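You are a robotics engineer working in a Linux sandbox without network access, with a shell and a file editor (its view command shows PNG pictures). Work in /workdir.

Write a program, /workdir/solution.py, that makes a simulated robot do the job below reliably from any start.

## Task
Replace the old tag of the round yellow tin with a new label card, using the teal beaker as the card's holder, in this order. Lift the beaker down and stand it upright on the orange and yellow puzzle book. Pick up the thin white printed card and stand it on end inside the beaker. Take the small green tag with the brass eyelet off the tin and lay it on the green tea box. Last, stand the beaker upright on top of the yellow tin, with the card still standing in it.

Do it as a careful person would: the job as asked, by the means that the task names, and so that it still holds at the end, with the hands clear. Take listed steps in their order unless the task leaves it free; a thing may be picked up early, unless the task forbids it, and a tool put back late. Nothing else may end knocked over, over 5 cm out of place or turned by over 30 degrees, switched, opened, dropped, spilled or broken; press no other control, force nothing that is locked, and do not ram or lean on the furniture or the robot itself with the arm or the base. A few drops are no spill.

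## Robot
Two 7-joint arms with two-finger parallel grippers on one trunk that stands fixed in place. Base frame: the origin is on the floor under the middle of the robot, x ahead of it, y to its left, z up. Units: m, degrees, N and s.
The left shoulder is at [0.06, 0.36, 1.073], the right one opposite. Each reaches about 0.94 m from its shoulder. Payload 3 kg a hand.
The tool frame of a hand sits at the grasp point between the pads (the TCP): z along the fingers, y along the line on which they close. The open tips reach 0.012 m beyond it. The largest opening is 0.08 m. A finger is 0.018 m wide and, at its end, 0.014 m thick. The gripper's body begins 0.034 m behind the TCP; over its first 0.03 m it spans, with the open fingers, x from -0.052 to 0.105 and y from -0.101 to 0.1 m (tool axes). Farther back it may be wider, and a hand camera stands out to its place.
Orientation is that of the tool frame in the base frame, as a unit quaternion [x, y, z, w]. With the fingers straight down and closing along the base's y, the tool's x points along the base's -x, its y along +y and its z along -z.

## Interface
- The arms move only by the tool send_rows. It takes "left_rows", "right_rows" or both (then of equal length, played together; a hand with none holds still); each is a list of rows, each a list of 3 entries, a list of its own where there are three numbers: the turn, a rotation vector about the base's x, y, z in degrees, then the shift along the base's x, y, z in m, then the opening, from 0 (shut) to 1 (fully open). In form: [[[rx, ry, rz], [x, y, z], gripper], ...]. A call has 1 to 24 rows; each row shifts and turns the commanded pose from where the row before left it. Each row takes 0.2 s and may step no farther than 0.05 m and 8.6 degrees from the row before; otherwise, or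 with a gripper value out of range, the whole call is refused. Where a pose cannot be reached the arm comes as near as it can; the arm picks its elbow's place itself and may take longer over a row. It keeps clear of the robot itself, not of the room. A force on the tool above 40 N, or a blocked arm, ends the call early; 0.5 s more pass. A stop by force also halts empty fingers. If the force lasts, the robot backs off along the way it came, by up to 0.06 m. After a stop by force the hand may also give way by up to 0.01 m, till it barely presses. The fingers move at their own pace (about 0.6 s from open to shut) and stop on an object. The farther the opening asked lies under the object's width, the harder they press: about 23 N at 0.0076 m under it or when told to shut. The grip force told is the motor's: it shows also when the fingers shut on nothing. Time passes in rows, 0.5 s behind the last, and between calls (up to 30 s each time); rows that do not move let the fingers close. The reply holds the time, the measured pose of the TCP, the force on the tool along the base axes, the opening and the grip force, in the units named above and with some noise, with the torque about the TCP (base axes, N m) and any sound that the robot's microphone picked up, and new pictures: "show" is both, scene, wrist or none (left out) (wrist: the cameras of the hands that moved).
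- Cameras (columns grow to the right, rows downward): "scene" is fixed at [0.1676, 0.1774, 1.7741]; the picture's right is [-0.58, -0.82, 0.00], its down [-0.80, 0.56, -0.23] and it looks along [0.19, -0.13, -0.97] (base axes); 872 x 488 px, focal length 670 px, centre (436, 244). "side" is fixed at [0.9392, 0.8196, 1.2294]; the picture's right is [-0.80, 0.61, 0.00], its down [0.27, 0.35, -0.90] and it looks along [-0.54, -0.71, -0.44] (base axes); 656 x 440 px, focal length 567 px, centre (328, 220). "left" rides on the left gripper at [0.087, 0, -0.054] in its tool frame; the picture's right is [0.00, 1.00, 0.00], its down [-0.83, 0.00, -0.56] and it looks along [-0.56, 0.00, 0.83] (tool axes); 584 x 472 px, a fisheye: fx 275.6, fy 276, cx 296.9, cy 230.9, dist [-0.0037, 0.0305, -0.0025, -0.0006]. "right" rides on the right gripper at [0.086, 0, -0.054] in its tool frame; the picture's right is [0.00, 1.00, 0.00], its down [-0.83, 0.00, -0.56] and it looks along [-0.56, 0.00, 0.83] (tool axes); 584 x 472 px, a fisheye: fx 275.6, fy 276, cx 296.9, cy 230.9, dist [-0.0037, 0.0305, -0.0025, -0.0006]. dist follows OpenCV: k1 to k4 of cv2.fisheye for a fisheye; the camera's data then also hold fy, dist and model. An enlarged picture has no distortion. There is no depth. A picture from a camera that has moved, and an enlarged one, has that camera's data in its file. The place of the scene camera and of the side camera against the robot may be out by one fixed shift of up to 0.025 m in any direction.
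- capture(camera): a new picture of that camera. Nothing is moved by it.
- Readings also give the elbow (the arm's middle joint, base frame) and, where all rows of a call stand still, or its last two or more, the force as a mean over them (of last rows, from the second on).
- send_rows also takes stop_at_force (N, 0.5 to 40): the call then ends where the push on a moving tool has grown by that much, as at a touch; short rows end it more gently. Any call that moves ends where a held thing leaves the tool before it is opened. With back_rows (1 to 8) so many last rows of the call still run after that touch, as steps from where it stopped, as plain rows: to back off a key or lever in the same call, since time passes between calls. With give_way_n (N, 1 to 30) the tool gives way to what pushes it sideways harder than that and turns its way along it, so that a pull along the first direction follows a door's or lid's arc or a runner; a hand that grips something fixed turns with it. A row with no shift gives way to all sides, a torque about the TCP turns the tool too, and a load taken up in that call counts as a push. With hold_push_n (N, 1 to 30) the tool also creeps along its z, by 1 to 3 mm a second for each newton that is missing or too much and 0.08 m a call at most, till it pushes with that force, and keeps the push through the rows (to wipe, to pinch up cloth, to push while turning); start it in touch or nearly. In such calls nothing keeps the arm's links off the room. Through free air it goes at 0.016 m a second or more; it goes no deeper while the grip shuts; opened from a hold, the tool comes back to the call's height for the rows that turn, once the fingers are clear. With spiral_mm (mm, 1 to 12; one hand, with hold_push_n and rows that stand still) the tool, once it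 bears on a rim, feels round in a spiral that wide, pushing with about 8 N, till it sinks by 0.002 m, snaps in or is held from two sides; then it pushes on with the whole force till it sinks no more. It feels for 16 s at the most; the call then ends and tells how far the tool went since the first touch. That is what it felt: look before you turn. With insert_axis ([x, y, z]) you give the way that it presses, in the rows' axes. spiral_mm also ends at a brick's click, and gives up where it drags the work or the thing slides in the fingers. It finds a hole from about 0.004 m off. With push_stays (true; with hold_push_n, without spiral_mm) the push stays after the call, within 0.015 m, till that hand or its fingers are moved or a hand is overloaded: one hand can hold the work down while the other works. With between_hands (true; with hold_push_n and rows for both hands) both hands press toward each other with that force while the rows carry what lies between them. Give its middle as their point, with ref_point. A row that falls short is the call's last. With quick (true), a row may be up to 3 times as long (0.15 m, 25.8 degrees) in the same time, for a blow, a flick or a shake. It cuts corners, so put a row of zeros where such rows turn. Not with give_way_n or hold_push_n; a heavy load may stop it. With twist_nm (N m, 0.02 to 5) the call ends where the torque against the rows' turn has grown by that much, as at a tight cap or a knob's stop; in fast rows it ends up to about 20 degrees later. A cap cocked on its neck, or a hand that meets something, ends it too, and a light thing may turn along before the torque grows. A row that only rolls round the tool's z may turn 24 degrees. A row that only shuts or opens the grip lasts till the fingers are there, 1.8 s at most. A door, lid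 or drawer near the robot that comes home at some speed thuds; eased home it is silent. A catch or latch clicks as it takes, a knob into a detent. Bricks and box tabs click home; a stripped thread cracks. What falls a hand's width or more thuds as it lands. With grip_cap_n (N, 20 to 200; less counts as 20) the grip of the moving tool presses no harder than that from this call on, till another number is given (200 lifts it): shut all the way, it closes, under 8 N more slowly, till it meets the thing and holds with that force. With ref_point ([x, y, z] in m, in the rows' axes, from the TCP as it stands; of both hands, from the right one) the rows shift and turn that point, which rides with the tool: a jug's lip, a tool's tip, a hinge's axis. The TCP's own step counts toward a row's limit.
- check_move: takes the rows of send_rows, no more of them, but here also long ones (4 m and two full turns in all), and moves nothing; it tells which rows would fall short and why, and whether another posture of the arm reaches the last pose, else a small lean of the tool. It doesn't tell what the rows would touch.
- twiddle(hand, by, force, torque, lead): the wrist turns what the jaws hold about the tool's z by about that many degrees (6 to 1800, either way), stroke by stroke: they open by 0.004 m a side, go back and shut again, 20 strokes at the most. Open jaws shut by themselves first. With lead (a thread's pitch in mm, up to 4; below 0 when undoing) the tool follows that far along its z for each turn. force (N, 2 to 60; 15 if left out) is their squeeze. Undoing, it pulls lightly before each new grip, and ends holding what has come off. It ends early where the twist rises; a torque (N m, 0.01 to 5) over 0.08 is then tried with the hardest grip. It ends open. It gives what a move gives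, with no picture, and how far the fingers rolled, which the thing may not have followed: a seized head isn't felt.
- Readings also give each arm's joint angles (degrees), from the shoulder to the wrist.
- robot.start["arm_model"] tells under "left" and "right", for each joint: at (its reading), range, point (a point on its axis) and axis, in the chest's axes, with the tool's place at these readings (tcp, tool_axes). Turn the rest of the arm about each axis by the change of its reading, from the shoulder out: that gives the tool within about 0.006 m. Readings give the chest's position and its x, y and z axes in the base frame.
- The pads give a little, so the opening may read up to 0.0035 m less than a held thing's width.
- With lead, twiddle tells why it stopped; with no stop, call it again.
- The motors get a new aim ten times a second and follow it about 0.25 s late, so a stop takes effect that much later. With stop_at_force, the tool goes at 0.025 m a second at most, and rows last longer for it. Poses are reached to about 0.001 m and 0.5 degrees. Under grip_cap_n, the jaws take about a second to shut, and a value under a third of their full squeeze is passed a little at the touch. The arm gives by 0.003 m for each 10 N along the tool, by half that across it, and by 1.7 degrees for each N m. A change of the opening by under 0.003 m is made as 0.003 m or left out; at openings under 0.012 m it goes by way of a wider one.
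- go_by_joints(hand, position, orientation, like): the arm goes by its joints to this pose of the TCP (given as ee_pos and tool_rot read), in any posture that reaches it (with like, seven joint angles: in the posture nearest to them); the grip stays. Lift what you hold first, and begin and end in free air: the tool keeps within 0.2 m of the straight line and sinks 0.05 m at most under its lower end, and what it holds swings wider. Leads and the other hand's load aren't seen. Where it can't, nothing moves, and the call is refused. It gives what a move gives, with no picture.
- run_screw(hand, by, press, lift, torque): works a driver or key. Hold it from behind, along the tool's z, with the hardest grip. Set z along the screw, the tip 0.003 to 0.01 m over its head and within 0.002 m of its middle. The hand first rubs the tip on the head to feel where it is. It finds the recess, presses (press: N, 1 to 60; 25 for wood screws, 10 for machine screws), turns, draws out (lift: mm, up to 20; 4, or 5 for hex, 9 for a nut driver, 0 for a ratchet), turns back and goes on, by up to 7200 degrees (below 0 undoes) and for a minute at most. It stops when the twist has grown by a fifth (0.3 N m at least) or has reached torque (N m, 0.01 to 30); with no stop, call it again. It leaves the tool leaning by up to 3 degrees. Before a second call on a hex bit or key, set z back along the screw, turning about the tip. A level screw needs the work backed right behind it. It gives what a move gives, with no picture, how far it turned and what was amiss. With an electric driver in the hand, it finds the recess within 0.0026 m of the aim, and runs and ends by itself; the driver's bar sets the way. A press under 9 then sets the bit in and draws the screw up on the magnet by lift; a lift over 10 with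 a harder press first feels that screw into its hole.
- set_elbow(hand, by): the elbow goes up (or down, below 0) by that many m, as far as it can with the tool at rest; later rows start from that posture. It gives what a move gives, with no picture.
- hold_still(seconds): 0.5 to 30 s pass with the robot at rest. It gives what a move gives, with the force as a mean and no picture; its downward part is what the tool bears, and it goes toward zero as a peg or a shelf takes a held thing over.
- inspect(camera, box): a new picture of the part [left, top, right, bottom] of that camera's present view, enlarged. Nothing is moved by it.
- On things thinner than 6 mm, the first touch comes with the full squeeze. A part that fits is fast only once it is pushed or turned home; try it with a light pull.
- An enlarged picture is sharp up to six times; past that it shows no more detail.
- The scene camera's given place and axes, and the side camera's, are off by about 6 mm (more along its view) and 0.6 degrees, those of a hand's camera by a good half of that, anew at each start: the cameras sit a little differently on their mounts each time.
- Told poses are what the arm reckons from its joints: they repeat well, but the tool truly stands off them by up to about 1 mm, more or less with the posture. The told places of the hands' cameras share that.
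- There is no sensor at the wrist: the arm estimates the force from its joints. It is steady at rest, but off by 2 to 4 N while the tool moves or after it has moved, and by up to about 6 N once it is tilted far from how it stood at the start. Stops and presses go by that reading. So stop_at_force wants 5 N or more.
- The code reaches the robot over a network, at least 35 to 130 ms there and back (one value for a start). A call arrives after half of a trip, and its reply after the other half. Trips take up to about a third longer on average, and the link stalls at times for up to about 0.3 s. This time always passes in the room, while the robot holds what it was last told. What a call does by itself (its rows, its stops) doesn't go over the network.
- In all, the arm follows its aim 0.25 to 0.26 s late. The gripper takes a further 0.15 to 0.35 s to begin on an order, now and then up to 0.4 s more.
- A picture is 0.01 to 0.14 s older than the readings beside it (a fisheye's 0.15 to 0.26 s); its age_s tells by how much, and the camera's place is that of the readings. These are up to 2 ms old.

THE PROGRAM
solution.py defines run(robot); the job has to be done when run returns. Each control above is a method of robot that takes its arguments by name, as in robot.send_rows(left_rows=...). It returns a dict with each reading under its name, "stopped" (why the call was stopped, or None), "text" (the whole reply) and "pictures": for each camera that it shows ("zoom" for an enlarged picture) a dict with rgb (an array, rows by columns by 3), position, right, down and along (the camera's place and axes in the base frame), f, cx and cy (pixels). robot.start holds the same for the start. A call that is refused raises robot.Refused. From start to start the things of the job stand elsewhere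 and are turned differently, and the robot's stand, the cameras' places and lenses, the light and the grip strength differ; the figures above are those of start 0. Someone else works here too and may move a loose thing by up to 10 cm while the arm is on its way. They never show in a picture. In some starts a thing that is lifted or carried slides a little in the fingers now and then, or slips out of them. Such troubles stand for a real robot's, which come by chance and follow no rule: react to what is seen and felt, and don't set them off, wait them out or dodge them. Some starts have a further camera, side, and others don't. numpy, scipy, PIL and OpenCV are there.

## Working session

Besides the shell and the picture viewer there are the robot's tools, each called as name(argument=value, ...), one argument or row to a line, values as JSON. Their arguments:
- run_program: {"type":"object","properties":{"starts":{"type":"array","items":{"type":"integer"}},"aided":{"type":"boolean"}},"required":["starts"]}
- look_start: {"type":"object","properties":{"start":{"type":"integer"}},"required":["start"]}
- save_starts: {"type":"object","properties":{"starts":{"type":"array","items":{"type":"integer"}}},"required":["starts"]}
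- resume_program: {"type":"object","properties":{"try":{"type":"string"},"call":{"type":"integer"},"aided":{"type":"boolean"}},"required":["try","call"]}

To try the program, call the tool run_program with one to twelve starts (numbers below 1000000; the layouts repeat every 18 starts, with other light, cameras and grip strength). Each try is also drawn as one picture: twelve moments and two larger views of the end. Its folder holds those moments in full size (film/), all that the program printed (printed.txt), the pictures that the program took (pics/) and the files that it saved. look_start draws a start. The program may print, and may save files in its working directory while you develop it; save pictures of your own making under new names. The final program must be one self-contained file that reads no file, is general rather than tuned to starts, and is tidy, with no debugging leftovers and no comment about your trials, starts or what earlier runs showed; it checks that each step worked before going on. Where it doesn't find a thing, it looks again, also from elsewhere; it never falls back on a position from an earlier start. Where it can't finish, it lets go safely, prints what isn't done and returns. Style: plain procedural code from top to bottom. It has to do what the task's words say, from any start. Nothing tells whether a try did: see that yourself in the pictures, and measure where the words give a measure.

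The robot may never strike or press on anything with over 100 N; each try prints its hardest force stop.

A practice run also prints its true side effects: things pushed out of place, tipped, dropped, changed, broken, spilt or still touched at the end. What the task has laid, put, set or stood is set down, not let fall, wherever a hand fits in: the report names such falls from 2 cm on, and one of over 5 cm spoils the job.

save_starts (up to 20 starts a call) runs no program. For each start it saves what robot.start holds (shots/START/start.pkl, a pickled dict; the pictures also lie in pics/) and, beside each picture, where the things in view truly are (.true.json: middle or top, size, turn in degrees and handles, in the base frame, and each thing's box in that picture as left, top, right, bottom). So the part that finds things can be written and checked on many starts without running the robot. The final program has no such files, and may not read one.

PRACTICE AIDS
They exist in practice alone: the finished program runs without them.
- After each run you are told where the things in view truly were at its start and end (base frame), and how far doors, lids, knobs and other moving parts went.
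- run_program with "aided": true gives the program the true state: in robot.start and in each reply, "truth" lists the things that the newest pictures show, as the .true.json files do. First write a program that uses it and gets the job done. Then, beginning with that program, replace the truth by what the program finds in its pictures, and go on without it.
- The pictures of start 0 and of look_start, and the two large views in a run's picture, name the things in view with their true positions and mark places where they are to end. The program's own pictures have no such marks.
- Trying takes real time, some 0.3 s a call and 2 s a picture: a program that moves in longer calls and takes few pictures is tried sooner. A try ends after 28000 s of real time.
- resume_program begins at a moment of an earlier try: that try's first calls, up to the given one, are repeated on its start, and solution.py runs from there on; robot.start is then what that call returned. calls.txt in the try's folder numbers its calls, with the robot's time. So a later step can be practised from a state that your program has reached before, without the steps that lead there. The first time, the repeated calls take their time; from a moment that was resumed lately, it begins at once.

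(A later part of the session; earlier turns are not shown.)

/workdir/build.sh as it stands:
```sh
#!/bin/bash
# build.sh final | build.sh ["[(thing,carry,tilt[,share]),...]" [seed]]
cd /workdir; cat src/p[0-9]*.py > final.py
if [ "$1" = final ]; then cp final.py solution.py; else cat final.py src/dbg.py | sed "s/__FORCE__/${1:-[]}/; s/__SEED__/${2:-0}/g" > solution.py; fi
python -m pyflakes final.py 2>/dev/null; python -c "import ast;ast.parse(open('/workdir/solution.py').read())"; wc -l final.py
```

```bash
cd /workdir && cat src/p3_steps.py
```

```text
# ---------------------------------------------------------------- the beaker

def beaker_grasp(beaker, hand, swing, tilt, roll=0, along=0.037):
    """The hand's pose with the pads just under the rim and room left for the card, and the way out from there."""
    axis = beaker["axes"][:, 2]
    if upright(beaker):
        axes = righting(axis).T @ pointing(azimuth(hand, beaker["middle"]) + swing, tilt)
        return beaker["middle"] + (0.037 if "card" in state["done"] else 0.033) * axis, axes, axis
    axes = Rotation.from_rotvec(roll * axis, degrees=True).as_matrix() @ pointing(heading(axis) + swing, tilt)
    return beaker["middle"] + along * axis - 0.003 * axes[:, 2], axes, -axes[:, 2]


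def pose_to_stand_beaker(held, spot, swing):
    """The hand's pose that has the held beaker upright with its foot on the spot."""
    axis = held["axes"][:, 2]
    axes = pointing(azimuth(held["hand"], spot) + swing, lean(axis * [1, 1, -1]) * -np.sign(axis[0]))
    axes = righting(axes @ axis) @ axes
    return spot + 0.05 * UP - axes @ held["middle"], axes


def pose_to_lay_beaker(held, spot, swing):
    """The hand's pose that has the held beaker lying on the spot, its mouth turned by swing from the shoulder."""
    axes = held["from"][1]
    axes = turn("z", azimuth(held["hand"], spot) + 180 + swing - heading(axes @ held["axes"][:, 2])) @ axes
    return spot + 0.032 * UP - axes @ held["middle"], axes


def best_beaker_move(ways, pose_at, spots, limit=25):
    """Each way is a cost, a grip and a swing at the goal; each hand has its spot to bring the beaker to."""
    beaker, space, options = place_of("beaker"), free_space("beaker"), []
    for (cost, grip, swing), hand in product(ways, HANDS):
        grasp, axes, out = beaker_grasp(beaker, hand, *grip)
        goal, goal_axes = pose_at(in_hand(hand, beaker, grasp, axes), spots[hand], swing)
        options.append({
            "hand": hand, "grip": grip, "swing": swing, "spot": spots[hand], "pose at": pose_at,
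            "poses": [(grasp + 0.15 * out, axes), (grasp, axes),
                      (goal + 0.05 * UP, goal_axes), (goal - 0.01 * UP, goal_axes)],
            "cost": cost + stretch(hand, grasp, goal) + crowding(space, goal, goal_axes)
            + max(crowding(space, grasp + back * out, axes, opening=0.08) for back in (0, 0.03, 0.06))})
    return first_reachable(options, "beaker", limit)


def plan_beaker_move(support):
    """A way to stand the beaker on the support, or in the open if none is given.

    If it lies so that no hand can right it with ease, a way to lay it in the open.
    """
    clearings = {hand: clearing("beaker", 0.15, 0.2 * stretch(hand, MAP_GRID)) for hand in HANDS}
    spots = dict.fromkeys(HANDS, top_of(support)) if support else clearings
    if upright(place_of("beaker")):
        grips = product((0, 30, -30, 60, -60, 90, -90), (20, 30, 8))
        ways = [(abs(swing) / 40 + abs(tilt - 20) / 10, (swing, tilt), 0) for swing, tilt in grips]
        return best_beaker_move(ways, pose_to_stand_beaker, spots)
    with suppress(Trouble):
        grips = product(((0, -45), (0, -35), (180, 30), (180, 15)), (0, 14, -14))
        ways = [(abs(roll) / 25 + abs(aside) / 100 + (45 - abs(tilt)) / 50, (swing, tilt, roll), swing + aside)
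                for ((swing, tilt), roll), aside in product(grips, (0, 45, -45, 80, -80))]
        in_the_open = any(apart(place_of("beaker")["middle"], spot) < 0.05 for spot in clearings.values())
        return best_beaker_move(ways, pose_to_stand_beaker, spots, 25 if in_the_open else 12)
    grips = product((0, 180), (-35, -20, 0, 20), (0, 12, -12, 22, -22), (0.03, 0.0, -0.03))
    ways = [(abs(grip[2]) / 25 + abs(swing) / 90, grip, swing) for grip, swing in product(grips, (0, 90, -90, 180))]
    return best_beaker_move(ways, pose_to_lay_beaker, clearings)


def plan_beaker_stroke(goal):
    """A stroke of the fingertips over the lying beaker: lengthwise it slides with them, sideways it rolls half as far."""
    beaker, space, options = place_of("beaker"), free_space("beaker"), []
    middle, across = beaker["middle"], unit(np.cross(UP, beaker["axes"][:, 2]))
    way = downhill(sliding_effort("beaker", goal), middle, 4)[-1] - middle
    way *= 0.02 / max(0.02, abs(way @ across))
    roll = (way @ across) * across
    for hand, swing, tilt in product(HANDS, range(-180, 180, 20), (0, 12, 24, 36)):
        axes = pointing(azimuth(hand, middle) + swing, tilt)
        tip = 0.012 * (axes[:, 2] + UP) + 0.009 * np.sign(tilt) * axes[:, 0]
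        spots = middle + 0.032 * UP - tip + np.array([-roll / 2, way + roll / 2])
        options.append({
            "hand": hand, "way": [(spot, axes) for spot in spots],
            "poses": [(spots[0] + 0.15 * UP, axes)] + [(spot + 0.004 * UP, axes) for spot in spots],
            "cost": abs(swing) / 200 + tilt / 40 + stretch(hand, middle)
            + max(crowding(space, spot + 0.012 * UP, axes) for spot in spots)})
    return first_reachable(options, "beaker")


def beaker_is_hemmed_in():
    """Does it lie where a wide open hand would not get down round it?"""
    beaker, space = place_of("beaker"), free_space("beaker")
    grasps = [beaker_grasp(beaker, "left", swing, 0, along=0.0)[:2] for swing in (0, 180)]
    return not upright(beaker) and min(crowding(space, *grasp, opening=0.1) for grasp in grasps) > 3


def free_fallen_beaker():
    """Draw a beaker that lies close to other things toward the open, till a hand has room."""
    goal = clearing("beaker", 0.15, 0.1 * apart(MAP_GRID, place_of("beaker")["middle"]))
    for _ in range(12):
        if not beaker_is_hemmed_in() or apart(place_of("beaker")["middle"], goal) < 0.02:
            break
        plan = plan_beaker_stroke(goal)
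        hand = plan["hand"]
        park(other(hand))
        set_grip(hand, 0)
        slide(hand, "beaker", plan["way"])
        shift_hand(hand, 0.05 * UP)
        locate_beaker([look(hand)])


def pick_beaker(support):
    """Returns the plan for the move."""
    for _ in range(4):
        plan = plan_beaker_move(support)
        hand, views = plan["hand"], []
        park(other(hand))
        set_grip(hand, 0.08)
        for back, go in ((0.15, travel), (0.045, move)):
            grasp, axes, out = beaker_grasp(place_of("beaker"), hand, *plan["grip"])
            go(hand, grasp + back * out, axes)
            views.append(look(hand))
            if not locate_beaker(views):
                break
        else:
            break
    else:
        raise Trouble("the beaker does not stay where it is")
    grasp, axes, out = beaker_grasp(place_of("beaker"), hand, *plan["grip"])
    move(hand, grasp + 0.045 * out, axes)
    if move(hand, grasp, axes, step=0.004, feel=8) and (hand_pose(hand)[0] - grasp) @ out > 0.004:
        raise Trouble("the hand met something on its way to the beaker")
    if not 0.052 < set_grip(hand, 0) < 0.075:
        raise Trouble("the fingers did not close on the beaker")
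    take_hold(hand, "beaker")
    return plan


def put_beaker_aside(plan):
    put_down(*plan["pose at"](state["held"], plan["spot"], plan["swing"]))
    raise Trouble("the beaker had to be put in the open first")


def stand_beaker_on(support):
    plan = pick_beaker(support)
    hand = plan["hand"]
    if plan["pose at"] is pose_to_lay_beaker:
        put_beaker_aside(plan)
    for _ in range(4):
        position, axes = pose_to_stand_beaker(state["held"], top_of(support), plan["swing"])
        travel(hand, position + 0.05 * UP, axes)
        leaning = lean(-axes[:, 2])
        if leaning > 35 or locate(support, [look(hand)]):  # a hand that leans so far cannot see the support
            position, axes = pose_to_stand_beaker(state["held"], top_of(support), plan["swing"])
            if set_down(hand, position, axes):
                break
    else:
        raise Trouble(f"the beaker found no footing on the {support}")
    let_go(0.08)
    shift_hand(hand, 0.14 * UP)
    if leaning > 25:
        move(hand, top_of("beaker") + 0.125 * UP, pointing(azimuth(hand, position), 20))
    view = look(hand)
    locate_beaker([view])
    with suppress(Trouble):
        locate(support, [without(view, corners_of("beaker", place_of("beaker")))], place_of(support)["middle"][2])
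    if not stands_on(support, FOOTING[support]):
        raise Trouble(f"the beaker does not stand well on the {support}")
    if "card" in state["done"]:
        card_in_beaker(view)


# ---------------------------------------------------------------- the card

def level_hand(along, side):
    """Tool axes with the fingers along a level direction, closing up and down."""
    return np.column_stack([np.cross(side * UP, along), side * UP, along])


def look_down_on_card(hand):
    middle = place_of("card")["middle"]
    yaw = azimuth(hand, middle)
    park(other(hand))
    travel(hand, middle + 0.15 * UP + 0.03 * direction(yaw), pointing(yaw))
    return look(hand)


def slide_card_toward(hand, goal):
    """Slide the card a stretch further over the table, round what is in the way."""
    card, space, options = place_of("card"), free_space("card"), []
    way = downhill(sliding_effort("card", goal), card["middle"], 8)[::2]
    for swing, offset in product(range(-180, 180, 15), product((0, -0.028, 0.028), (0, -0.014, 0.014), [0])):
        axes, spots = pointing(azimuth(hand, way[0]) + swing), way + card["axes"] @ offset
        options.append({
            "hand": hand, "way": [(spot, axes) for spot in spots],
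            "poses": [(spots[0] + 0.15 * UP, axes)] + [(spot + 0.004 * UP, axes) for spot in spots],
            "cost": abs(swing) / 200 + 20 * np.linalg.norm(offset)
            + max(crowding(space, spot + 0.005 * UP, axes) for spot in spots)})
    plan = first_reachable(options, "card")
    set_grip(hand, 0)
    slide(hand, "card", plan["way"])


def slide_card_over_edge():
    """A card that lies flat cannot be pinched: slide it till its end sticks out over a side edge of the table."""
    top = state["table top"]
    to_side = 0.01 * np.minimum(top.cumsum(axis=1), top[:, ::-1].cumsum(axis=1)[:, ::-1])
    goal = clearing("card", 0.08, 2 * abs(to_side - 0.09) + 0.2 * abs(MAP_GRID[..., 0] - 0.36))
    outward = direction(90 * np.sign(goal[1]))
    for _ in range(20):
        hand = HANDS[int(place_of("card")["middle"][1] < 0)]
        view = look_down_on_card(hand)
        if apart(place_of("card")["middle"], goal) > 0.08:
            locate("card", [view])
            slide_card_toward(hand, goal)
            continue
        locate("card", [view], state["table"])
        middle, askew = place_of("card")["middle"], wrap(heading(place_of("card")["axes"][:, 0]) - 90, 180)
        state["perch"] = table_edge(view, middle, outward) - 0.03 * outward
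        if abs(askew) < 8 and (middle - state["perch"]) @ outward > 0.001:
            return park(hand)
        set_grip(hand, 0.04)
        slide(hand, "card", [(middle, pointing(askew)), (middle, DOWN), (state["perch"] + 0.01 * outward, DOWN)])
    raise Trouble("the card does not slide to the table's edge")


def free_fallen_card():
    """Take the beaker away from a card that lies by it or may lean on it, and bring a card that lies flat to an edge."""
    card = state["places"].get("card")
    state["card missed"] = 0 if card else state["card missed"] + 1
    fallen = card and card["middle"][2] < state["table"] + 0.1
    if "book" in state["done"]:
        if state["card missed"] in (2, 3) or fallen and apart(card["middle"], top_of("beaker")) < 0.1:
            put_beaker_aside(pick_beaker(None))
    if fallen:
        slide_card_over_edge()


def pinch_card_end(card, hand, axes, overhang):
    """Pinch the end that sticks out, draw the card further out, and take it again deep between the pads."""
    along = axes[:, 2]
    grasp = card["middle"] - 0.0465 * along + 0.0005 * UP
    draw = np.clip(0.0305 - overhang, 0.0, 0.018)
    move(hand, grasp - 0.025 * along, axes)
    if draw > 0.003:
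        move(hand, grasp, axes, step=0.008)
        set_grip(hand, 0)
        move(hand, grasp + 0.002 * UP, axes)
        move(hand, grasp + 0.002 * UP - draw * along, axes, step=0.006)
        grasp, card["middle"] = grasp - draw * along, card["middle"] - draw * along
        move(hand, grasp, axes)
        set_grip(hand, 0.02)
    move(hand, grasp + 0.018 * along, axes, step=0.008)
    set_grip(hand, 0)


def pick_card():
    for _ in range(4):
        card, space, rim = place_of("card"), free_space("card"), top_of("beaker")
        options = []
        for hand, end, side in product(HANDS, (1, -1), (1, -1)):
            along = end * unit(card["axes"][:, 0] * [1, 1, 0])
            axes, grasp = level_hand(along, side), card["middle"] - 0.0465 * along
            above = pointing(azimuth(hand, card["middle"]))
            options.append({
                "hand": hand, "axes": axes, "above": above,
                "poses": [(card["middle"] + 0.15 * UP, above), (grasp - 0.03 * along + 0.17 * UP, axes),
                          (grasp - 0.03 * along, axes), (grasp, axes), (grasp + 0.12 * UP, axes),
                          (rim + 0.09 * UP, pointing(azimuth(hand, rim)))],
                "cost": Rotation.from_matrix(axes @ above.T).magnitude() + apart(rim, SHOULDER[hand])
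                + crowding(space, grasp - 0.03 * along, axes)})
        plan = first_reachable(options, "card")
        hand = plan["hand"]
        set_grip(hand, 0.02)
        far = look_down_on_card(hand)
        if not locate("card", [far]):
            continue
        card = place_of("card")
        along = unit(card["axes"][:, 0] * [1, 1, 0]) * np.sign(card["axes"][:, 0] @ plan["axes"][:, 2])
        axes = level_hand(along, np.sign(plan["axes"][2, 1]))
        ready = card["middle"] - 0.0765 * along
        move(hand, ready + 0.17 * UP, axes)
        if not reachable(hand, [(ready, axes), (ready + 0.03 * along, axes)]):
            flip_wrist(hand)
        move(hand, ready + 0.04 * UP, axes)
        near = look(hand)
        card = fit("card", [far, near], card["axes"], card["middle"])
        if likeness("card", [near], card["axes"], card["middle"][None], 0.002)[0] > 0.5:
            break
        shift_hand(hand, 0.13 * UP)
    else:
        raise Trouble("the card does not stay where it is")
    state["places"]["card"] = card
    if state["perch"] is None or apart(card["middle"], state["perch"]) > 0.03:
        state["perch"] = card["middle"]
    pinch_card_end(card, hand, axes, 0.0125 + (state["perch"] - card["middle"]) @ along)
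    take_hold(hand, "card")
    shift_hand(hand, 0.02 * UP, step=0.01)
    travel(hand, card["middle"] + 0.13 * UP, plan["above"])


def lower_card_into_beaker():
    """The other hand's camera looks on from the side, to tell how the card sits in the fingers."""
    hand = state["held"]["hand"]
    helper = other(hand)
    facing = -65 if helper == "left" else 90
    for _ in range(5):
        rim = top_of("beaker")
        axes = pointing(azimuth(hand, rim) + wrap(facing + 90 - azimuth(hand, rim), 180))
        travel(hand, rim + 0.1 * UP, axes)
        if not locate_beaker([look(hand)]):
            park(helper)
            continue
        middle, rim = place_of("beaker")["middle"], top_of("beaker")
        travel(helper, rim - 0.27 * direction(facing) + 0.17 * UP, pointing(facing, 25))
        beside = look(helper)
        error = middle - fit("beaker", [beside], np.eye(3), middle, keep_level=True)["middle"]
        sight = unit(middle - beside["eye"])
        if np.linalg.norm(error) > 0.015:
            continue
        beside["eye"] = beside["eye"] + error - sight * (error @ sight)
        card = card_in_fingers(beside, *hand_pose(hand))
        if card["score"] < 0.78:  # not seen well: go by how it was taken
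            card = {"axes": np.eye(3), "middle": state["held"]["middle"]}
        axes = righting(-axes @ card["axes"][:, 2]) @ axes
        position = rim + (0.0425 - 0.073) * UP - axes @ card["middle"]
        move(hand, position + 0.083 * UP, axes)
        if not move(hand, position, axes, step=0.005, feel=5) or hand_pose(hand)[0][2] < position[2] + 0.015:
            break
    else:
        raise Trouble("the card does not go into the beaker")


def pinch_card_in_beaker():
    """A card that has fallen into the beaker is taken by its upper edge, to be stood down properly."""
    hand = min(HANDS, key=lambda hand: stretch(hand, top_of("beaker")))
    yaw = natural = azimuth(hand, top_of("beaker"))
    park(other(hand))
    set_grip(hand, 0.012)
    for height in (0.14, 0.1):
        travel(hand, top_of("beaker") + height * UP, pointing(yaw))
        edge = card_in_beaker(look(hand))
        yaw = natural + wrap(edge["yaw"] - natural, 180)
    grasp = np.r_[edge["middle"][:2], top_of("beaker")[2] - 0.003]
    move(hand, grasp + 0.035 * UP, pointing(yaw))
    move(hand, grasp, step=0.002, feel=5)
    set_grip(hand, 0)
    state["places"]["card"] = {"middle": grasp - 0.04 * UP, "axes": pointing(yaw) @ turn("y", 90) @ turn("x", 90)}
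    take_hold(hand, "card")
    shift_hand(hand, 0.012 * UP, step=0.004)
    shift_hand(hand, -0.011 * UP, step=0.002, feel=5)


def card_in_beaker(view):
    """The upper edge of the card in the beaker."""
    locate_beaker([view])
    edge = card_top_edge([view], place_of("beaker"))
    if edge["score"] < 1.2:
        state["done"].discard("card")
        raise Trouble("the card is not to be seen in the beaker")
    return edge


def put_card_in_beaker():
    if "card" in state["places"]:
        pick_card()
        lower_card_into_beaker()
    else:
        pinch_card_in_beaker()
    hand = state["held"]["hand"]
    let_go(0.008)
    del state["places"]["card"]
    shift_hand(hand, 0.04 * UP, step=0.01)
    shift_hand(hand, 0.1 * UP)
    card_in_beaker(look(hand))


# ---------------------------------------------------------------- the tag

def pick_tag():
    for _ in range(4):
        space = free_space("tag")
        grasp, goal = place_of("tag")["middle"] + 0.0152 * UP, top_of("tea box") + 0.017 * UP
        options = []
        for hand, tilt, swing in product(HANDS, (0, 6, 11), range(-180, 180, 15)):
            axes, goal_axes = pointing(azimuth(hand, grasp) + swing, tilt), pointing(azimuth(hand, goal), tilt)
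            options.append({
                "hand": hand, "axes": axes,
                "poses": [(grasp + 0.13 * UP, axes), (grasp, axes),
                          (goal + 0.08 * UP, goal_axes), (goal - 0.01 * UP, goal_axes)],
                "cost": tilt / 10 + abs(swing) / 60 + crowding(space, grasp, axes) + stretch(hand, grasp, goal)})
        plan = first_reachable(options, "tag")
        hand, axes = plan["hand"], plan["axes"]
        park(other(hand))
        set_grip(hand, 0.032)
        travel(hand, grasp + 0.13 * UP, axes)
        far = look(hand)
        if locate("tag", [far]):
            move(hand, place_of("tag")["middle"] + 0.05 * UP, axes)
            if locate("tag", [far, look(hand)]):
                break
    else:
        raise Trouble("the tag does not stay where it is")
    grasp = place_of("tag")["middle"] + 0.0152 * UP
    move(hand, grasp + 0.014 * UP, axes)
    if move(hand, grasp, axes, step=0.002, feel=6) and hand_pose(hand)[0][2] > grasp[2] + 0.004:
        raise Trouble("the hand met something on its way down to the tag")
    if not 0.008 < set_grip(hand, 0) < 0.018:
        raise Trouble("the fingers did not close on the eyelet")
    take_hold(hand, "tag")


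def pose_to_lay_tag():
    """The hand's pose that has the held tag flat on the middle of the tea box, squared with it."""
    held, top = state["held"], top_of("tea box")
    axes = held["from"][1]
    axes = turn("z", azimuth(held["hand"], top) - heading(axes[:, 1]) + 90) @ axes
    axes = turn("z", wrap(heading(place_of("tea box")["axes"][:, 0]) - heading(axes @ held["axes"][:, 0]), 90)) @ axes
    return top + (TAG_BASE + 0.0015) * UP - axes @ held["middle"], axes


def lay_tag_on_tea_box():
    pick_tag()
    hand = state["held"]["hand"]
    for _ in range(4):
        position, axes = pose_to_lay_tag()
        travel(hand, position + 0.05 * UP + 0.02 * direction(azimuth(hand, position)), axes)
        if locate("tea box", [look(hand)]) and set_down(hand, *pose_to_lay_tag()):
            break
    else:
        raise Trouble("the tag found no footing on the tea box")
    let_go(0.03)
    shift_hand(hand, 0.1 * UP)
    find_tag_on_tea_box([look(hand)], 0.6)
    if not lies_on_tea_box(0.02):
        raise Trouble("the tag does not lie on the tea box")


# ---------------------------------------------------------------- the job

def back_off():
    """After trouble: put back what is held, and bring both hands out from among the things."""
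    if state["held"]:
        put_down(*state["held"]["from"])
    for hand in HANDS:
        position, axes = hand_pose(hand)
        if position[2] < 0.95:
            set_grip(hand, min(0.08, opening_of(hand) + 0.012))
            back = position - 0.035 * axes[:, 2] * (abs(axes[2, 2]) < 0.5)
            play({hand: rows_through(hand, [(back, axes), (back + 0.08 * UP, axes)], 0.035)})


def review():
    """Take back the steps that the survey shows to be undone."""
    done, places = state["done"], state["places"]
    if "card" in places:
        done -= {"card", "tin"}
    if "tag" in places and not lies_on_tea_box(0.03):
        done -= {"tag"}
    if "beaker" in places and not stands_on("tin", 0.03):
        done -= {"tin"}
    if "beaker" in places and "card" not in done and not stands_on("book", 0.06):
        done -= {"book", "tin"}


def run(robot):
    state.clear()
    state.update({
        "robot": robot, "readings": dict(robot.start), "grip": {hand: 1.0 for hand in HANDS}, "cameras": {},
        "table": None, "clutter": None, "stand": None, "perch": None, "card missed": 0,
        "places": {}, "held": None, "done": set(), "plans": [], "failed": [],
    })
    done = state["done"]
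    for round_number in range(ROUNDS):
        try:
            back_off()
            survey(round_number)
            review()
            if len(done) == len(STEPS):
                break
            with suppress(Trouble):  # a beaker that cannot be drawn out may still be grasped where it lies
                free_fallen_beaker()
            back_off()
            if "card" not in done:
                free_fallen_card()
            for step in STEPS:
                if step not in done:
                    if step == "card":
                        put_card_in_beaker()
                    elif step == "tag":
                        lay_tag_on_tea_box()
                    else:
                        stand_beaker_on(step)
                    done.add(step)
                    park(*HANDS)
        except (Trouble, robot.Refused) as trouble:
            print("Trouble:", trouble)
            state["failed"] += state["plans"][-1:]
            state["plans"].clear()
    with suppress(Trouble, robot.Refused):
        back_off()
        park(*HANDS)
    for step, words in STEPS.items():
        if step not in done:
            print("Not done:", words)
```

```bash
cd /workdir && cat src/dbg.py; cat ed.py; cat cl.sh
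```

```text
# ======== development only
import pickle as _pickle, time as _time, traceback as _tb, builtins as _b
_LOG=open('log.txt','w'); _VIEWS=[]; _T={}
_TN={'picnic beaker':'beaker','code card':'card','tarp tab with an open eyelet':'tag','mint tin':'tin','tea box':'tea box','puzzle book':'book'}
def _log(*a):
    _LOG.write(f"[{state.get('readings',{}).get('time_s',0):6.1f}] "+' '.join(str(x) for x in a)+'\n'); _LOG.flush()
def print(*a):
    _log('PRINT',*a); _b.print(*a)
def _f(x):
    if isinstance(x,dict) and 'middle' in x: return f"{np.round(x['middle'],4)} "+(f"yaw {heading(x['axes'][:,0]):.1f} lean {lean(x['axes'][:,2]):.1f}" if 'axes' in x else f"yaw {x.get('yaw')}")+f" s {x.get('score',0):.2f}"
    if isinstance(x,dict) and 'cost' in x: return f"plan {x['hand']} cost {x['cost']:.2f} {x.get('grip','')} {x.get('swing','')} "+(f"z {np.round(x['axes'][:,2],2)} y {np.round(x['axes'][:,1],2)}" if 'axes' in x else '')
    if isinstance(x,np.ndarray) and x.shape==(3,3): return f"z{np.round(x[:,2],2)}y{np.round(x[:,1],2)}"
    if isinstance(x,np.ndarray) and x.size<=3: return str(np.round(x,4))
    if isinstance(x,(str,int,float,bool,type(None),np.bool_)): return str(x)
    return '.'
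def _err(n,p):
    n={'eyelet':'tag','tea box top':'tea box'}.get(n,n)
    if n not in _T: return ''
    return f" TRUE err {np.round((p['middle']-np.array(_T[n]['centre'])+[0,0,.0053*(n=='tag')])*1000,1)}"
def _wrap(name):
    fn=globals()[name]
    def w(*a,**k):
        t=_time.time(); r=fn(*a,**k); extra=''
        if name in('move','travel','park'):
            h=a[0]; R=state['readings']; extra=f"at {np.round(hand_pose(h)[0],4)} q {np.round(R[h+'_joint angles']).astype(int).tolist()} F {R[h+'_wrist_force']} o {R[h+'_opening']}"
        if name=='locate': extra=_f(state['places'][a[0]])+_err(a[0],state['places'][a[0]])
        if name=='search' and r: extra=_err(a[0],r)
        if name=='survey': extra=f"table {state['table']:.4f} "+' | '.join(n+' '+_f(p) for n,p in state['places'].items()); _VIEWS.append({'survey':{k:state[k] for k in('places','clutter','table','table top','cameras')}})
        _log(name,*[_f(x) for x in a],k or '','->',_f(r),extra,f"{_time.time()-t:.1f}s")
        return r
    globals()[name]=w
for _n in 'slide move travel park set_grip locate search survey first_reachable card_in_fingers card_top_edge set_down table_edge clearing take_hold let_go'.split(): _wrap(_n)
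_raw=raw_view
def raw_view(reply,hand):
    v=_raw(reply,hand); _VIEWS.append({**v,'t':reply['time_s'],'truth':dict(_T)}); _log('VIEW',len(_VIEWS)-1,hand); return v
class _Robot:
    def __init__(s,r): s.r=r; s.start=r.start; s.Refused=r.Refused; s.n=0
    def __getattr__(s,k):
        def call(**kw):
            try: rep=getattr(s.r,k)(**kw)
            except s.Refused as e: _log('REFUSED',k,str(e)[:300]); raise
            s.n+=1
            for t in rep.get('truth') or []:
                if t['name'] in _TN: _T[_TN[t['name']]]=t
            if rep.get('stopped'): _log('STOP call',s.n,rep['stopped'][:110].replace('the force on the tool changed by as much as was asked; the commanded pose now','touch'))
            for l in rep['text'].split('\n'):
                if 'heard' in l: _log('SOUND',l)
            if k=='check_move' and 'every row' not in rep['text']: _log('check',rep['text'][:170].replace('\n',' '))
            return rep
        return call
_run=run
def run(robot):
    try: _run(_Robot(robot))
    except Exception: _log(_tb.format_exc()); _b.print('CRASH',_tb.format_exc()[-300:])
    finally: _pickle.dump(_VIEWS,open('views.pkl','wb'))
# forced drops: FORCE is a list of (thing, number of its long carry, tilt); one entry is picked per start
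_FORCE=__FORCE__
_carries={}; _plan={}
_travel=travel
def travel(hand,position,axes):
    if not _plan and _FORCE:
        rng=np.random.default_rng(int(state['robot'].start['pictures']['left']['rgb'].sum())+__SEED__)
        _plan.update(what=_FORCE[rng.integers(len(_FORCE))],share=rng.uniform(0.1,0.9),way=rng.uniform(0,360))
    if _plan and holds(hand) and apart(hand_pose(hand)[0],position)>0.15:
        name=state['held']['name']; _carries[name]=_carries.get(name,0)+1
        if (name,_carries[name])==_plan['what'][:2]:
            share=_plan['what'][3] if len(_plan['what'])>3 else _plan['share']
            _,spots,turns=min((route(hand,position,axes,b) for b in np.linspace(-0.24,0.24,13)),key=lambda w:w[0])
            k=int(share*len(spots)/2)*2
            move(hand,spots[0]); play({hand:rows_through(hand,list(zip(spots[2:k+1:2],turns[2:k+1:2])) or [(spots[0],turns[0])],0.04)})
            if _plan['what'][2]:
              move(hand,spots[k]+0.04*UP)
              with suppress(Trouble): move(hand,spots[k]+0.04*UP,Rotation.from_rotvec(_plan['what'][2]*direction(_plan['way']),degrees=True).as_matrix()@turns[k])
            step=(spots[min(k+2,len(spots)-1)]-spots[k])*[1,1,0]
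            o=min(1,(state['held']['width']+0.01)/0.08)
            state['readings'].update(state['robot'].send_rows(**{hand+'_rows':[[[0,0,0],step.tolist(),o]]*2+[[[0,0,0],[0,0,0],o]]*4}))
            _log('FORCED drop',_plan,'at',np.round(hand_pose(hand)[0],3)); state['grip'][hand]=o
            state['held']=None; raise Trouble('forced slip')
    return _travel(hand,position,axes)
# belief shifts: as if someone had moved things
def _shift(names):
    rng=state.setdefault('_rng',np.random.default_rng(int(state['robot'].start['pictures']['left']['rgb'].sum())+__SEED__))
    d=rng.uniform(0.05,0.1)*direction(rng.uniform(0,360)); t=turn('z',rng.uniform(-20,20))
    for n in names:
        if n in state['places']: state['places'][n]={**state['places'][n],'middle':state['places'][n]['middle']+d,'axes':t@state['places'][n]['axes']}
    _log('FORCED shift',names,np.round(d,3))
def _shifted(name,which):
    fn=globals()[name]
    def w(*a):
        key=(name,a)
        if _SHIFT and key not in state.setdefault('_seen',set()):
            state['_seen'].add(key)
            for names in which(*a): _shift(names)
        return fn(*a)
    globals()[name]=w
_SHIFT=_FORCE=='shift'
if _SHIFT: _FORCE=[]
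_shifted('stand_beaker_on',lambda s:[['book']] if s=='book' else [['beaker'],['tin']])
_shifted('put_card_in_beaker',lambda:[['card'],['beaker']])
_shifted('lay_tag_on_tea_box',lambda:[['tag'],['tea box']])
# resumed late in a try: the first three steps count as done
_survey=survey
def survey(n):
    _survey(n)
    if n==0 and state['robot'].start['time_s']>200:
        state['done'].update({'book','card','tag'})
        if _ONLY_SURVEY: raise SystemExit
_ONLY_SURVEY=False
def sub(p,*pairs):
    p='/workdir/src/'+p; s=open(p).read()
    for a,b in pairs:
        assert s.count(a)==1,(a,s.count(a)); s=s.replace(a,b)
    open(p,'w').write(s)
#!/bin/bash
# cl.sh dir from to : compact log between times
awk -v a=$2 -v b=$3 '{t=substr($0,2,6)+0} /^\[/ && t>=a && t<=b' /workdir/runs/$1/log.txt | grep -vE "^\[.{6}\] (search|VIEW|park|clearing)" | sed -E 's/ q \[[^]]*\]//; s/z\[[^]]*\]y\[[^]]*\]//; s/ [0-9.]+s$//; s/ +/ /g' | cut -c1-${4:-150}
```

```bash
cd /workdir && ./build.sh "[('beaker',2,35,0.15),('beaker',2,35,0.25),('beaker',2,0,0.2),('beaker',1,35,0.15),('beaker',1,45,0.3)]" 12
```

```text
1452 final.py
```

run_program(
  starts=[6,7,8,9,10,11,12,13,14,15,16,17],
  aided=true,
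)

```text
start 6: the program ran to its end; ended at 377 s after 165 calls; force stops 0; side effects: none; picture: runs/052_start6/film.png
truly, at the start (base frame, m): picnic beaker middle [0.48, 0.395, 0.755], turned -90.0 degrees; puzzle book middle [0.373, -0.274, 0.634], turned -82.0 degrees; code card middle [0.53, 0.175, 0.76], turned -90.0 degrees; tarp tab with an open eyelet middle [0.745, 0.201, 0.687], turned -90.0 degrees; tea box middle [0.48, 0.395, 0.667], turned -90.0 degrees; mint tin middle [0.745, 0.201, 0.655], turned -90.0 degrees; fan rotor middle [0.821, -0.269, 0.996], turned to 0.0 degrees (shut 0.0, open 360.0); speaker key middle [0.762, -0.015, 0.716], slid to -0.0 (shut 0.0, open 0.003); cordless fan middle [0.822, -0.263, 0.867], turned -98.0 degrees; candles box middle [0.53, 0.175, 0.695], turned -90.0 degrees; portable speaker middle [0.762, -0.015, 0.672], turned -98.0 degrees
truly, at the end (base frame, m): picnic beaker middle [0.739, 0.2, 0.73], turned -49.0 degrees; puzzle book middle [0.373, -0.274, 0.634], turned -82.0 degrees; code card middle [0.744, 0.205, 0.735], turned 45.0 degrees; tarp tab with an open eyelet middle [0.482, 0.395, 0.712], turned -90.0 degrees; tea box middle [0.481, 0.395, 0.667], turned -90.0 degrees; mint tin middle [0.745, 0.201, 0.655], turned -90.0 degrees
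truly, parts that move: fan rotor turns from 0 (shut) to 360 (open) degrees: 0 at the start, 0 to 0 on the way, 0 at the end; speaker key slides from 0 (shut) to 3 (open) mm: -0 at the start, -0 to -0 on the way, -0 at the end; fan speed key slides from 0 (shut) to 3 (open) mm: -0 at the start, -0 to -0 on the way, -0 at the end
Trouble: forced slip

start 7: the program ran to its end; ended at 326 s after 141 calls; force stops 0; side effects: none; picture: runs/052_start7/film.png
truly, at the start (base frame, m): picnic beaker middle [0.48, 0.295, 0.755], turned -90.0 degrees; puzzle book middle [0.373, -0.374, 0.634], turned -82.0 degrees; code card middle [0.53, 0.075, 0.76], turned -90.0 degrees; tarp tab with an open eyelet middle [0.745, 0.101, 0.687], turned -90.0 degrees; tea box middle [0.48, 0.295, 0.667], turned -90.0 degrees; mint tin middle [0.745, 0.101, 0.655], turned -90.0 degrees; fan rotor middle [0.821, -0.369, 0.996], turned to 0.0 degrees (shut 0.0, open 360.0); cordless fan middle [0.822, -0.364, 0.867], turned -98.0 degrees; speaker key middle [0.762, -0.116, 0.716], slid to -0.0 (shut 0.0, open 0.003); portable speaker middle [0.762, -0.116, 0.672], turned -98.0 degrees
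truly, at the end (base frame, m): picnic beaker middle [0.747, 0.101, 0.73], turned -101.0 degrees; puzzle book middle [0.373, -0.374, 0.634], turned -82.0 degrees; code card middle [0.746, 0.099, 0.735], turned -106.0 degrees; tarp tab with an open eyelet middle [0.481, 0.295, 0.712], turned -88.0 degrees; tea box middle [0.48, 0.295, 0.667], turned -90.0 degrees; mint tin middle [0.745, 0.101, 0.655], turned -90.0 degrees
truly, parts that move: fan rotor turns from 0 (shut) to 360 (open) degrees: 0 at the start, 0 to 0 on the way, 0 at the end; speaker key slides from 0 (shut) to 3 (open) mm: -0 at the start, -0 to -0 on the way, -0 at the end; fan speed key slides from 0 (shut) to 3 (open) mm: -0 at the start, -0 to -0 on the way, -0 at the end
Trouble: forced slip

start 8: the program ran to its end; ended at 336 s after 142 calls; force stops 0; side effects: none; picture: runs/052_start8/film.png
truly, at the start (base frame, m): picnic beaker middle [0.53, 0.295, 0.755], turned -90.0 degrees; puzzle book middle [0.423, -0.374, 0.634], turned -82.0 degrees; code card middle [0.58, 0.075, 0.76], turned -90.0 degrees; tarp tab with an open eyelet middle [0.795, 0.101, 0.687], turned -90.0 degrees; tea box middle [0.53, 0.295, 0.667], turned -90.0 degrees; mint tin middle [0.795, 0.101, 0.655], turned -90.0 degrees; fan rotor middle [0.871, -0.369, 0.996], turned to 0.0 degrees (shut 0.0, open 360.0); cordless fan middle [0.872, -0.363, 0.867], turned -98.0 degrees; speaker key middle [0.812, -0.115, 0.716], slid to -0.0 (shut 0.0, open 0.003); snack packet middle [0.506, -0.205, 0.64], turned -65.0 degrees; candles box middle [0.58, 0.075, 0.695], turned -90.0 degrees; leather handbag middle [0.662, -0.392, 0.717], turned -140.0 degrees; portable speaker middle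 [0.812, -0.115, 0.672], turned -98.0 degrees
truly, at the end (base frame, m): picnic beaker middle [0.796, 0.099, 0.73], turned -100.0 degrees; puzzle book middle [0.423, -0.374, 0.634], turned -82.0 degrees; code card middle [0.793, 0.1, 0.746], turned -148.0 degrees; tarp tab with an open eyelet middle [0.532, 0.295, 0.712], turned -90.0 degrees; tea box middle [0.53, 0.295, 0.667], turned -90.0 degrees; mint tin middle [0.795, 0.101, 0.655], turned -90.0 degrees
truly, parts that move: fan rotor turns from 0 (shut) to 360 (open) degrees: 0 at the start, 0 to 0 on the way, 0 at the end; speaker key slides from 0 (shut) to 3 (open) mm: -0 at the start, -0 to -0 on the way, -0 at the end; fan speed key slides from 0 (shut) to 3 (open) mm: -0 at the start, -0 to -0 on the way, -0 at the end
Trouble: forced slip

start 9: the program ran to its end; ended at 678 s after 1479 calls; force stops 0; side effects: beaker tipped; picture: runs/052_start9/film.png
truly, at the start (base frame, m): picnic beaker middle [0.53, 0.395, 0.755], turned -90.0 degrees; puzzle book middle [0.423, -0.274, 0.634], turned -82.0 degrees; code card middle [0.58, 0.175, 0.76], turned -90.0 degrees; tarp tab with an open eyelet middle [0.795, 0.201, 0.687], turned -90.0 degrees; tea box middle [0.53, 0.395, 0.667], turned -90.0 degrees; mint tin middle [0.795, 0.201, 0.655], turned -90.0 degrees; fan rotor middle [0.871, -0.269, 0.996], turned to 0.0 degrees (shut 0.0, open 360.0); cordless fan middle [0.872, -0.263, 0.867], turned -98.0 degrees; speaker key middle [0.812, -0.015, 0.716], slid to -0.0 (shut 0.0, open 0.003); portable speaker middle [0.812, -0.015, 0.672], turned -98.0 degrees; candles box middle [0.58, 0.175, 0.695], turned -90.0 degrees; snack packet middle [0.506, -0.105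, 0.64], turned -65.0 degrees
truly, at the end (base frame, m): picnic beaker middle [0.933, 0.181, 0.662], turned -101.0 degrees; puzzle book middle [0.423, -0.274, 0.634], turned -82.0 degrees; code card middle [0.949, 0.179, 0.663], turned -10.0 degrees; tarp tab with an open eyelet middle [0.532, 0.396, 0.712], turned -91.0 degrees; tea box middle [0.53, 0.395, 0.667], turned -90.0 degrees; mint tin middle [0.795, 0.201, 0.655], turned -90.0 degrees
truly, parts that move: fan rotor turns from 0 (shut) to 360 (open) degrees: 0 at the start, 0 to 0 on the way, 0 at the end; speaker key slides from 0 (shut) to 3 (open) mm: -0 at the start, -0 to -0 on the way, -0 at the end; fan speed key slides from 0 (shut) to 3 (open) mm: -0 at the start, -0 to -0 on the way, -0 at the end
Trouble: forced slip
Trouble: the beaker is not where it was
Trouble: no hand can get at the beaker
Trouble: no hand can get at the beaker
Trouble: no hand can get at the beaker
Trouble: no hand can get at the beaker
Trouble: no hand can get at the beaker
Trouble: no hand can get at the beaker
Trouble: no hand can get at the beaker
Trouble: no hand can get at the beaker
Not done: stand the beaker on the tin

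start 10: the program ran to its end; ended at 481 s after 285 calls; force stops 0; side effects: none; picture: runs/052_start10/film.png
truly, at the start (base frame, m): picnic beaker middle [0.48, 0.345, 0.755], turned -90.0 degrees; puzzle book middle [0.373, -0.324, 0.634], turned -82.0 degrees; code card middle [0.53, 0.125, 0.76], turned -90.0 degrees; tarp tab with an open eyelet middle [0.745, 0.151, 0.687], turned -90.0 degrees; tea box middle [0.48, 0.345, 0.667], turned -90.0 degrees; mint tin middle [0.745, 0.151, 0.655], turned -90.0 degrees; candles box middle [0.53, 0.125, 0.695], turned -90.0 degrees; card box middle [0.294, 0.043, 0.662], turned -115.0 degrees; snack packet middle [0.456, -0.155, 0.64], turned -65.0 degrees
truly, at the end (base frame, m): picnic beaker middle [0.746, 0.15, 0.73], turned 118.0 degrees; puzzle book middle [0.373, -0.324, 0.634], turned -82.0 degrees; code card middle [0.747, 0.152, 0.734], turned 76.0 degrees; tarp tab with an open eyelet middle [0.482, 0.345, 0.712], turned -89.0 degrees; tea box middle [0.48, 0.345, 0.667], turned -90.0 degrees; mint tin middle [0.745, 0.151, 0.655], turned -90.0 degrees
truly, parts that move: fan rotor turns from 0 (shut) to 360 (open) degrees: 0 at the start, 0 to 0 on the way, 0 at the end; speaker key slides from 0 (shut) to 3 (open) mm: -0 at the start, -0 to -0 on the way, -0 at the end; fan speed key slides from 0 (shut) to 3 (open) mm: -0 at the start, -0 to -0 on the way, -0 at the end
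Trouble: forced slip
Trouble: the beaker had to be put in the open first

start 11: the program ran to its end; ended at 317 s after 140 calls; force stops 0; side effects: none; picture: runs/052_start11/film.png
truly, at the start (base frame, m): picnic beaker middle [0.48, 0.345, 0.755], turned -90.0 degrees; puzzle book middle [0.373, -0.324, 0.634], turned -82.0 degrees; code card middle [0.53, 0.125, 0.76], turned -90.0 degrees; tarp tab with an open eyelet middle [0.745, 0.151, 0.687], turned -90.0 degrees; tea box middle [0.48, 0.345, 0.667], turned -90.0 degrees; mint tin middle [0.745, 0.151, 0.655], turned -90.0 degrees; candles box middle [0.53, 0.125, 0.695], turned -90.0 degrees
truly, at the end (base frame, m): picnic beaker middle [0.746, 0.15, 0.73], turned -121.0 degrees; puzzle book middle [0.373, -0.324, 0.634], turned -82.0 degrees; code card middle [0.746, 0.149, 0.735], turned -115.0 degrees; tarp tab with an open eyelet middle [0.481, 0.344, 0.712], turned -86.0 degrees; tea box middle [0.48, 0.345, 0.667], turned -90.0 degrees; mint tin middle [0.745, 0.151, 0.655], turned -90.0 degrees
truly, parts that move: fan rotor turns from 0 (shut) to 360 (open) degrees: 0 at the start, 0 to 0 on the way, 0 at the end; fan speed key slides from 0 (shut) to 3 (open) mm: -0 at the start, -0 to -0 on the way, -0 at the end; speaker key slides from 0 (shut) to 3 (open) mm: -0 at the start, -0 to -0 on the way, -0 at the end
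Trouble: forced slip

start 12: the program ran to its end; ended at 529 s after 192 calls; force stops 0; side effects: none; picture: runs/052_start12/film.png
truly, at the start (base frame, m): picnic beaker middle [0.48, 0.345, 0.755], turned -90.0 degrees; puzzle book middle [0.373, -0.324, 0.634], turned -82.0 degrees; code card middle [0.53, 0.125, 0.76], turned -90.0 degrees; tarp tab with an open eyelet middle [0.745, 0.151, 0.687], turned -90.0 degrees; tea box middle [0.48, 0.345, 0.667], turned -90.0 degrees; mint tin middle [0.745, 0.151, 0.655], turned -90.0 degrees
truly, at the end (base frame, m): picnic beaker middle [0.457, -0.322, 0.686], turned -124.0 degrees; puzzle book middle [0.373, -0.324, 0.634], turned -82.0 degrees; code card middle [0.46, -0.322, 0.691], turned 5.0 degrees; tarp tab with an open eyelet middle [0.48, 0.346, 0.712], turned -57.0 degrees; tea box middle [0.48, 0.345, 0.667], turned -90.0 degrees; mint tin middle [0.745, 0.151, 0.655], turned -90.0 degrees
truly, parts that move: fan rotor turns from 0 (shut) to 360 (open) degrees: 0 at the start, 0 to 0 on the way, 0 at the end; fan speed key slides from 0 (shut) to 3 (open) mm: -0 at the start, -0 to -0 on the way, -0 at the end; speaker key slides from 0 (shut) to 3 (open) mm: -0 at the start, -0 to -0 on the way, -0 at the end
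Trouble: the tag is no longer in the fingers
Trouble: the beaker is no longer in the fingers
Trouble: no hand can get at the beaker
Trouble: no hand can get at the beaker
Trouble: no hand can get at the beaker
Trouble: no hand can get at the beaker
Trouble: no hand can get at the beaker
Trouble: no hand can get at the beaker
Trouble: no hand can get at the beaker
Trouble: no hand can get at the beaker
Not done: stand the beaker on the tin

start 13: the program ran to its end; ended at 386 s after 167 calls; force stops 0; side effects: none; picture: runs/052_start13/film.png
truly, at the start (base frame, m): picnic beaker middle [0.48, 0.395, 0.755], turned -90.0 degrees; puzzle book middle [0.373, -0.274, 0.634], turned -82.0 degrees; code card middle [0.53, 0.175, 0.76], turned -90.0 degrees; tarp tab with an open eyelet middle [0.745, 0.201, 0.687], turned -90.0 degrees; tea box middle [0.48, 0.395, 0.667], turned -90.0 degrees; mint tin middle [0.745, 0.201, 0.655], turned -90.0 degrees; snack packet middle [0.456, -0.105, 0.64], turned -65.0 degrees; card box middle [0.294, 0.093, 0.662], turned -115.0 degrees
truly, at the end (base frame, m): picnic beaker middle [0.747, 0.201, 0.73], turned -98.0 degrees; puzzle book middle [0.373, -0.274, 0.634], turned -82.0 degrees; code card middle [0.747, 0.203, 0.735], turned 84.0 degrees; tarp tab with an open eyelet middle [0.482, 0.396, 0.712], turned 180.0 degrees; tea box middle [0.48, 0.395, 0.667], turned -90.0 degrees; mint tin middle [0.745, 0.201, 0.655], turned -90.0 degrees
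truly, parts that move: fan rotor turns from 0 (shut) to 360 (open) degrees: 0 at the start, 0 to 0 on the way, 0 at the end; speaker key slides from 0 (shut) to 3 (open) mm: -0 at the start, -0 to -0 on the way, -0 at the end; fan speed key slides from 0 (shut) to 3 (open) mm: -0 at the start, -0 to -0 on the way, -0 at the end
Trouble: forced slip
Trouble: the tag is no longer in the fingers

start 14: the program ran to its end; ended at 425 s after 193 calls; force stops 0; side effects: none; picture: runs/052_start14/film.png
truly, at the start (base frame, m): picnic beaker middle [0.48, 0.345, 0.755], turned -90.0 degrees; puzzle book middle [0.373, -0.324, 0.634], turned -82.0 degrees; code card middle [0.53, 0.125, 0.76], turned -90.0 degrees; tarp tab with an open eyelet middle [0.745, 0.151, 0.687], turned -90.0 degrees; tea box middle [0.48, 0.345, 0.667], turned -90.0 degrees; mint tin middle [0.745, 0.151, 0.655], turned -90.0 degrees; speaker key middle [0.762, -0.066, 0.716], slid to -0.0 (shut 0.0, open 0.003); candles box middle [0.53, 0.125, 0.695], turned -90.0 degrees; fan rotor middle [0.821, -0.319, 0.996], turned to 0.0 degrees (shut 0.0, open 360.0); cordless fan middle [0.822, -0.314, 0.867], turned -98.0 degrees; portable speaker middle [0.762, -0.066, 0.672], turned -98.0 degrees; snack packet middle [0.456, -0.155, 0.64], turned -65.0 degrees
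truly, at the end (base frame, m): picnic beaker middle [0.745, 0.151, 0.73], turned -67.0 degrees; puzzle book middle [0.373, -0.324, 0.634], turned -82.0 degrees; code card middle [0.745, 0.15, 0.747], turned -88.0 degrees; tarp tab with an open eyelet middle [0.48, 0.346, 0.712], turned -90.0 degrees; tea box middle [0.48, 0.345, 0.667], turned -90.0 degrees; mint tin middle [0.745, 0.151, 0.655], turned -90.0 degrees
truly, parts that move: speaker key slides from 0 (shut) to 3 (open) mm: -0 at the start, -0 to -0 on the way, -0 at the end; fan rotor turns from 0 (shut) to 360 (open) degrees: 0 at the start, 0 to 0 on the way, 0 at the end; fan speed key slides from 0 (shut) to 3 (open) mm: -0 at the start, -0 to -0 on the way, -0 at the end
Trouble: forced slip
Trouble: the right hand cannot reach [ 0.369 -0.324  0.718]

start 15: the program ran to its end; ended at 316 s after 140 calls; force stops 0; side effects: none; picture: runs/052_start15/film.png
truly, at the start (base frame, m): picnic beaker middle [0.48, 0.345, 0.755], turned -90.0 degrees; puzzle book middle [0.373, -0.324, 0.634], turned -82.0 degrees; code card middle [0.53, 0.125, 0.76], turned -90.0 degrees; tarp tab with an open eyelet middle [0.745, 0.151, 0.687], turned -90.0 degrees; tea box middle [0.48, 0.345, 0.667], turned -90.0 degrees; mint tin middle [0.745, 0.151, 0.655], turned -90.0 degrees; candles box middle [0.53, 0.125, 0.695], turned -90.0 degrees; card box middle [0.294, 0.043, 0.662], turned -115.0 degrees; snack packet middle [0.456, -0.155, 0.64], turned -65.0 degrees
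truly, at the end (base frame, m): picnic beaker middle [0.735, 0.15, 0.73], turned -103.0 degrees; puzzle book middle [0.373, -0.324, 0.634], turned -82.0 degrees; code card middle [0.737, 0.152, 0.735], turned 37.0 degrees; tarp tab with an open eyelet middle [0.482, 0.345, 0.712], turned -90.0 degrees; tea box middle [0.48, 0.345, 0.667], turned -90.0 degrees; mint tin middle [0.745, 0.151, 0.655], turned -90.0 degrees
truly, parts that move: fan rotor turns from 0 (shut) to 360 (open) degrees: 0 at the start, 0 to 0 on the way, 0 at the end; fan speed key slides from 0 (shut) to 3 (open) mm: -0 at the start, -0 to -0 on the way, -0 at the end; speaker key slides from 0 (shut) to 3 (open) mm: -0 at the start, -0 to -0 on the way, -0 at the end
Trouble: forced slip

start 16: the program ran to its end; ended at 320 s after 142 calls; force stops 0; side effects: none; picture: runs/052_start16/film.png
truly, at the start (base frame, m): picnic beaker middle [0.53, 0.295, 0.755], turned -90.0 degrees; puzzle book middle [0.423, -0.374, 0.634], turned -82.0 degrees; code card middle [0.58, 0.075, 0.76], turned -90.0 degrees; tarp tab with an open eyelet middle [0.795, 0.101, 0.687], turned -90.0 degrees; tea box middle [0.53, 0.295, 0.667], turned -90.0 degrees; mint tin middle [0.795, 0.101, 0.655], turned -90.0 degrees; candles box middle [0.58, 0.075, 0.695], turned -90.0 degrees
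truly, at the end (base frame, m): picnic beaker middle [0.797, 0.1, 0.73], turned -96.0 degrees; puzzle book middle [0.423, -0.374, 0.634], turned -82.0 degrees; code card middle [0.796, 0.098, 0.735], turned -124.0 degrees; tarp tab with an open eyelet middle [0.53, 0.293, 0.712], turned -90.0 degrees; tea box middle [0.53, 0.295, 0.667], turned -90.0 degrees; mint tin middle [0.795, 0.101, 0.655], turned -90.0 degrees
truly, parts that move: fan speed key slides from 0 (shut) to 3 (open) mm: -0 at the start, -0 to -0 on the way, -0 at the end; speaker key slides from 0 (shut) to 3 (open) mm: -0 at the start, -0 to -0 on the way, -0 at the end; fan rotor turns from 0 (shut) to 360 (open) degrees: 0 at the start, 0 to 0 on the way, 0 at the end
Trouble: forced slip

start 17: the program ran to its end; ended at 380 s after 162 calls; force stops 0; side effects: none; picture: runs/052_start17/film.png
truly, at the start (base frame, m): picnic beaker middle [0.48, 0.345, 0.755], turned -90.0 degrees; puzzle book middle [0.373, -0.324, 0.634], turned -82.0 degrees; code card middle [0.53, 0.125, 0.76], turned -90.0 degrees; tarp tab with an open eyelet middle [0.745, 0.151, 0.687], turned -90.0 degrees; tea box middle [0.48, 0.345, 0.667], turned -90.0 degrees; mint tin middle [0.745, 0.151, 0.655], turned -90.0 degrees; snack packet middle [0.456, -0.155, 0.64], turned -65.0 degrees; candles box middle [0.53, 0.125, 0.695], turned -90.0 degrees; speaker key middle [0.762, -0.066, 0.716], slid to -0.0 (shut 0.0, open 0.003); fan rotor middle [0.821, -0.319, 0.996], turned to 0.0 degrees (shut 0.0, open 360.0); card box middle [0.294, 0.043, 0.662], turned -115.0 degrees; cordless fan middle [0.822, -0.314, 0.867], turned -98.0 degrees; leather handbag middle [0.612, -0.343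, 0.717], turned -140.0 degrees; portable speaker middle [0.762, -0.066, 0.672], turned -98.0 degrees
truly, at the end (base frame, m): picnic beaker middle [0.746, 0.15, 0.73], turned -137.0 degrees; puzzle book middle [0.373, -0.324, 0.634], turned -82.0 degrees; code card middle [0.746, 0.15, 0.735], turned 75.0 degrees; tarp tab with an open eyelet middle [0.481, 0.345, 0.712], turned -90.0 degrees; tea box middle [0.48, 0.345, 0.667], turned -90.0 degrees; mint tin middle [0.745, 0.151, 0.655], turned -90.0 degrees
truly, parts that move: speaker key slides from 0 (shut) to 3 (open) mm: -0 at the start, -0 to -0 on the way, -0 at the end; fan rotor turns from 0 (shut) to 360 (open) degrees: 0 at the start, 0 to 0 on the way, 0 at the end; fan speed key slides from 0 (shut) to 3 (open) mm: -0 at the start, -0 to -0 on the way, -0 at the end
Trouble: forced slip
Trouble: the beaker is no longer in the fingers
```

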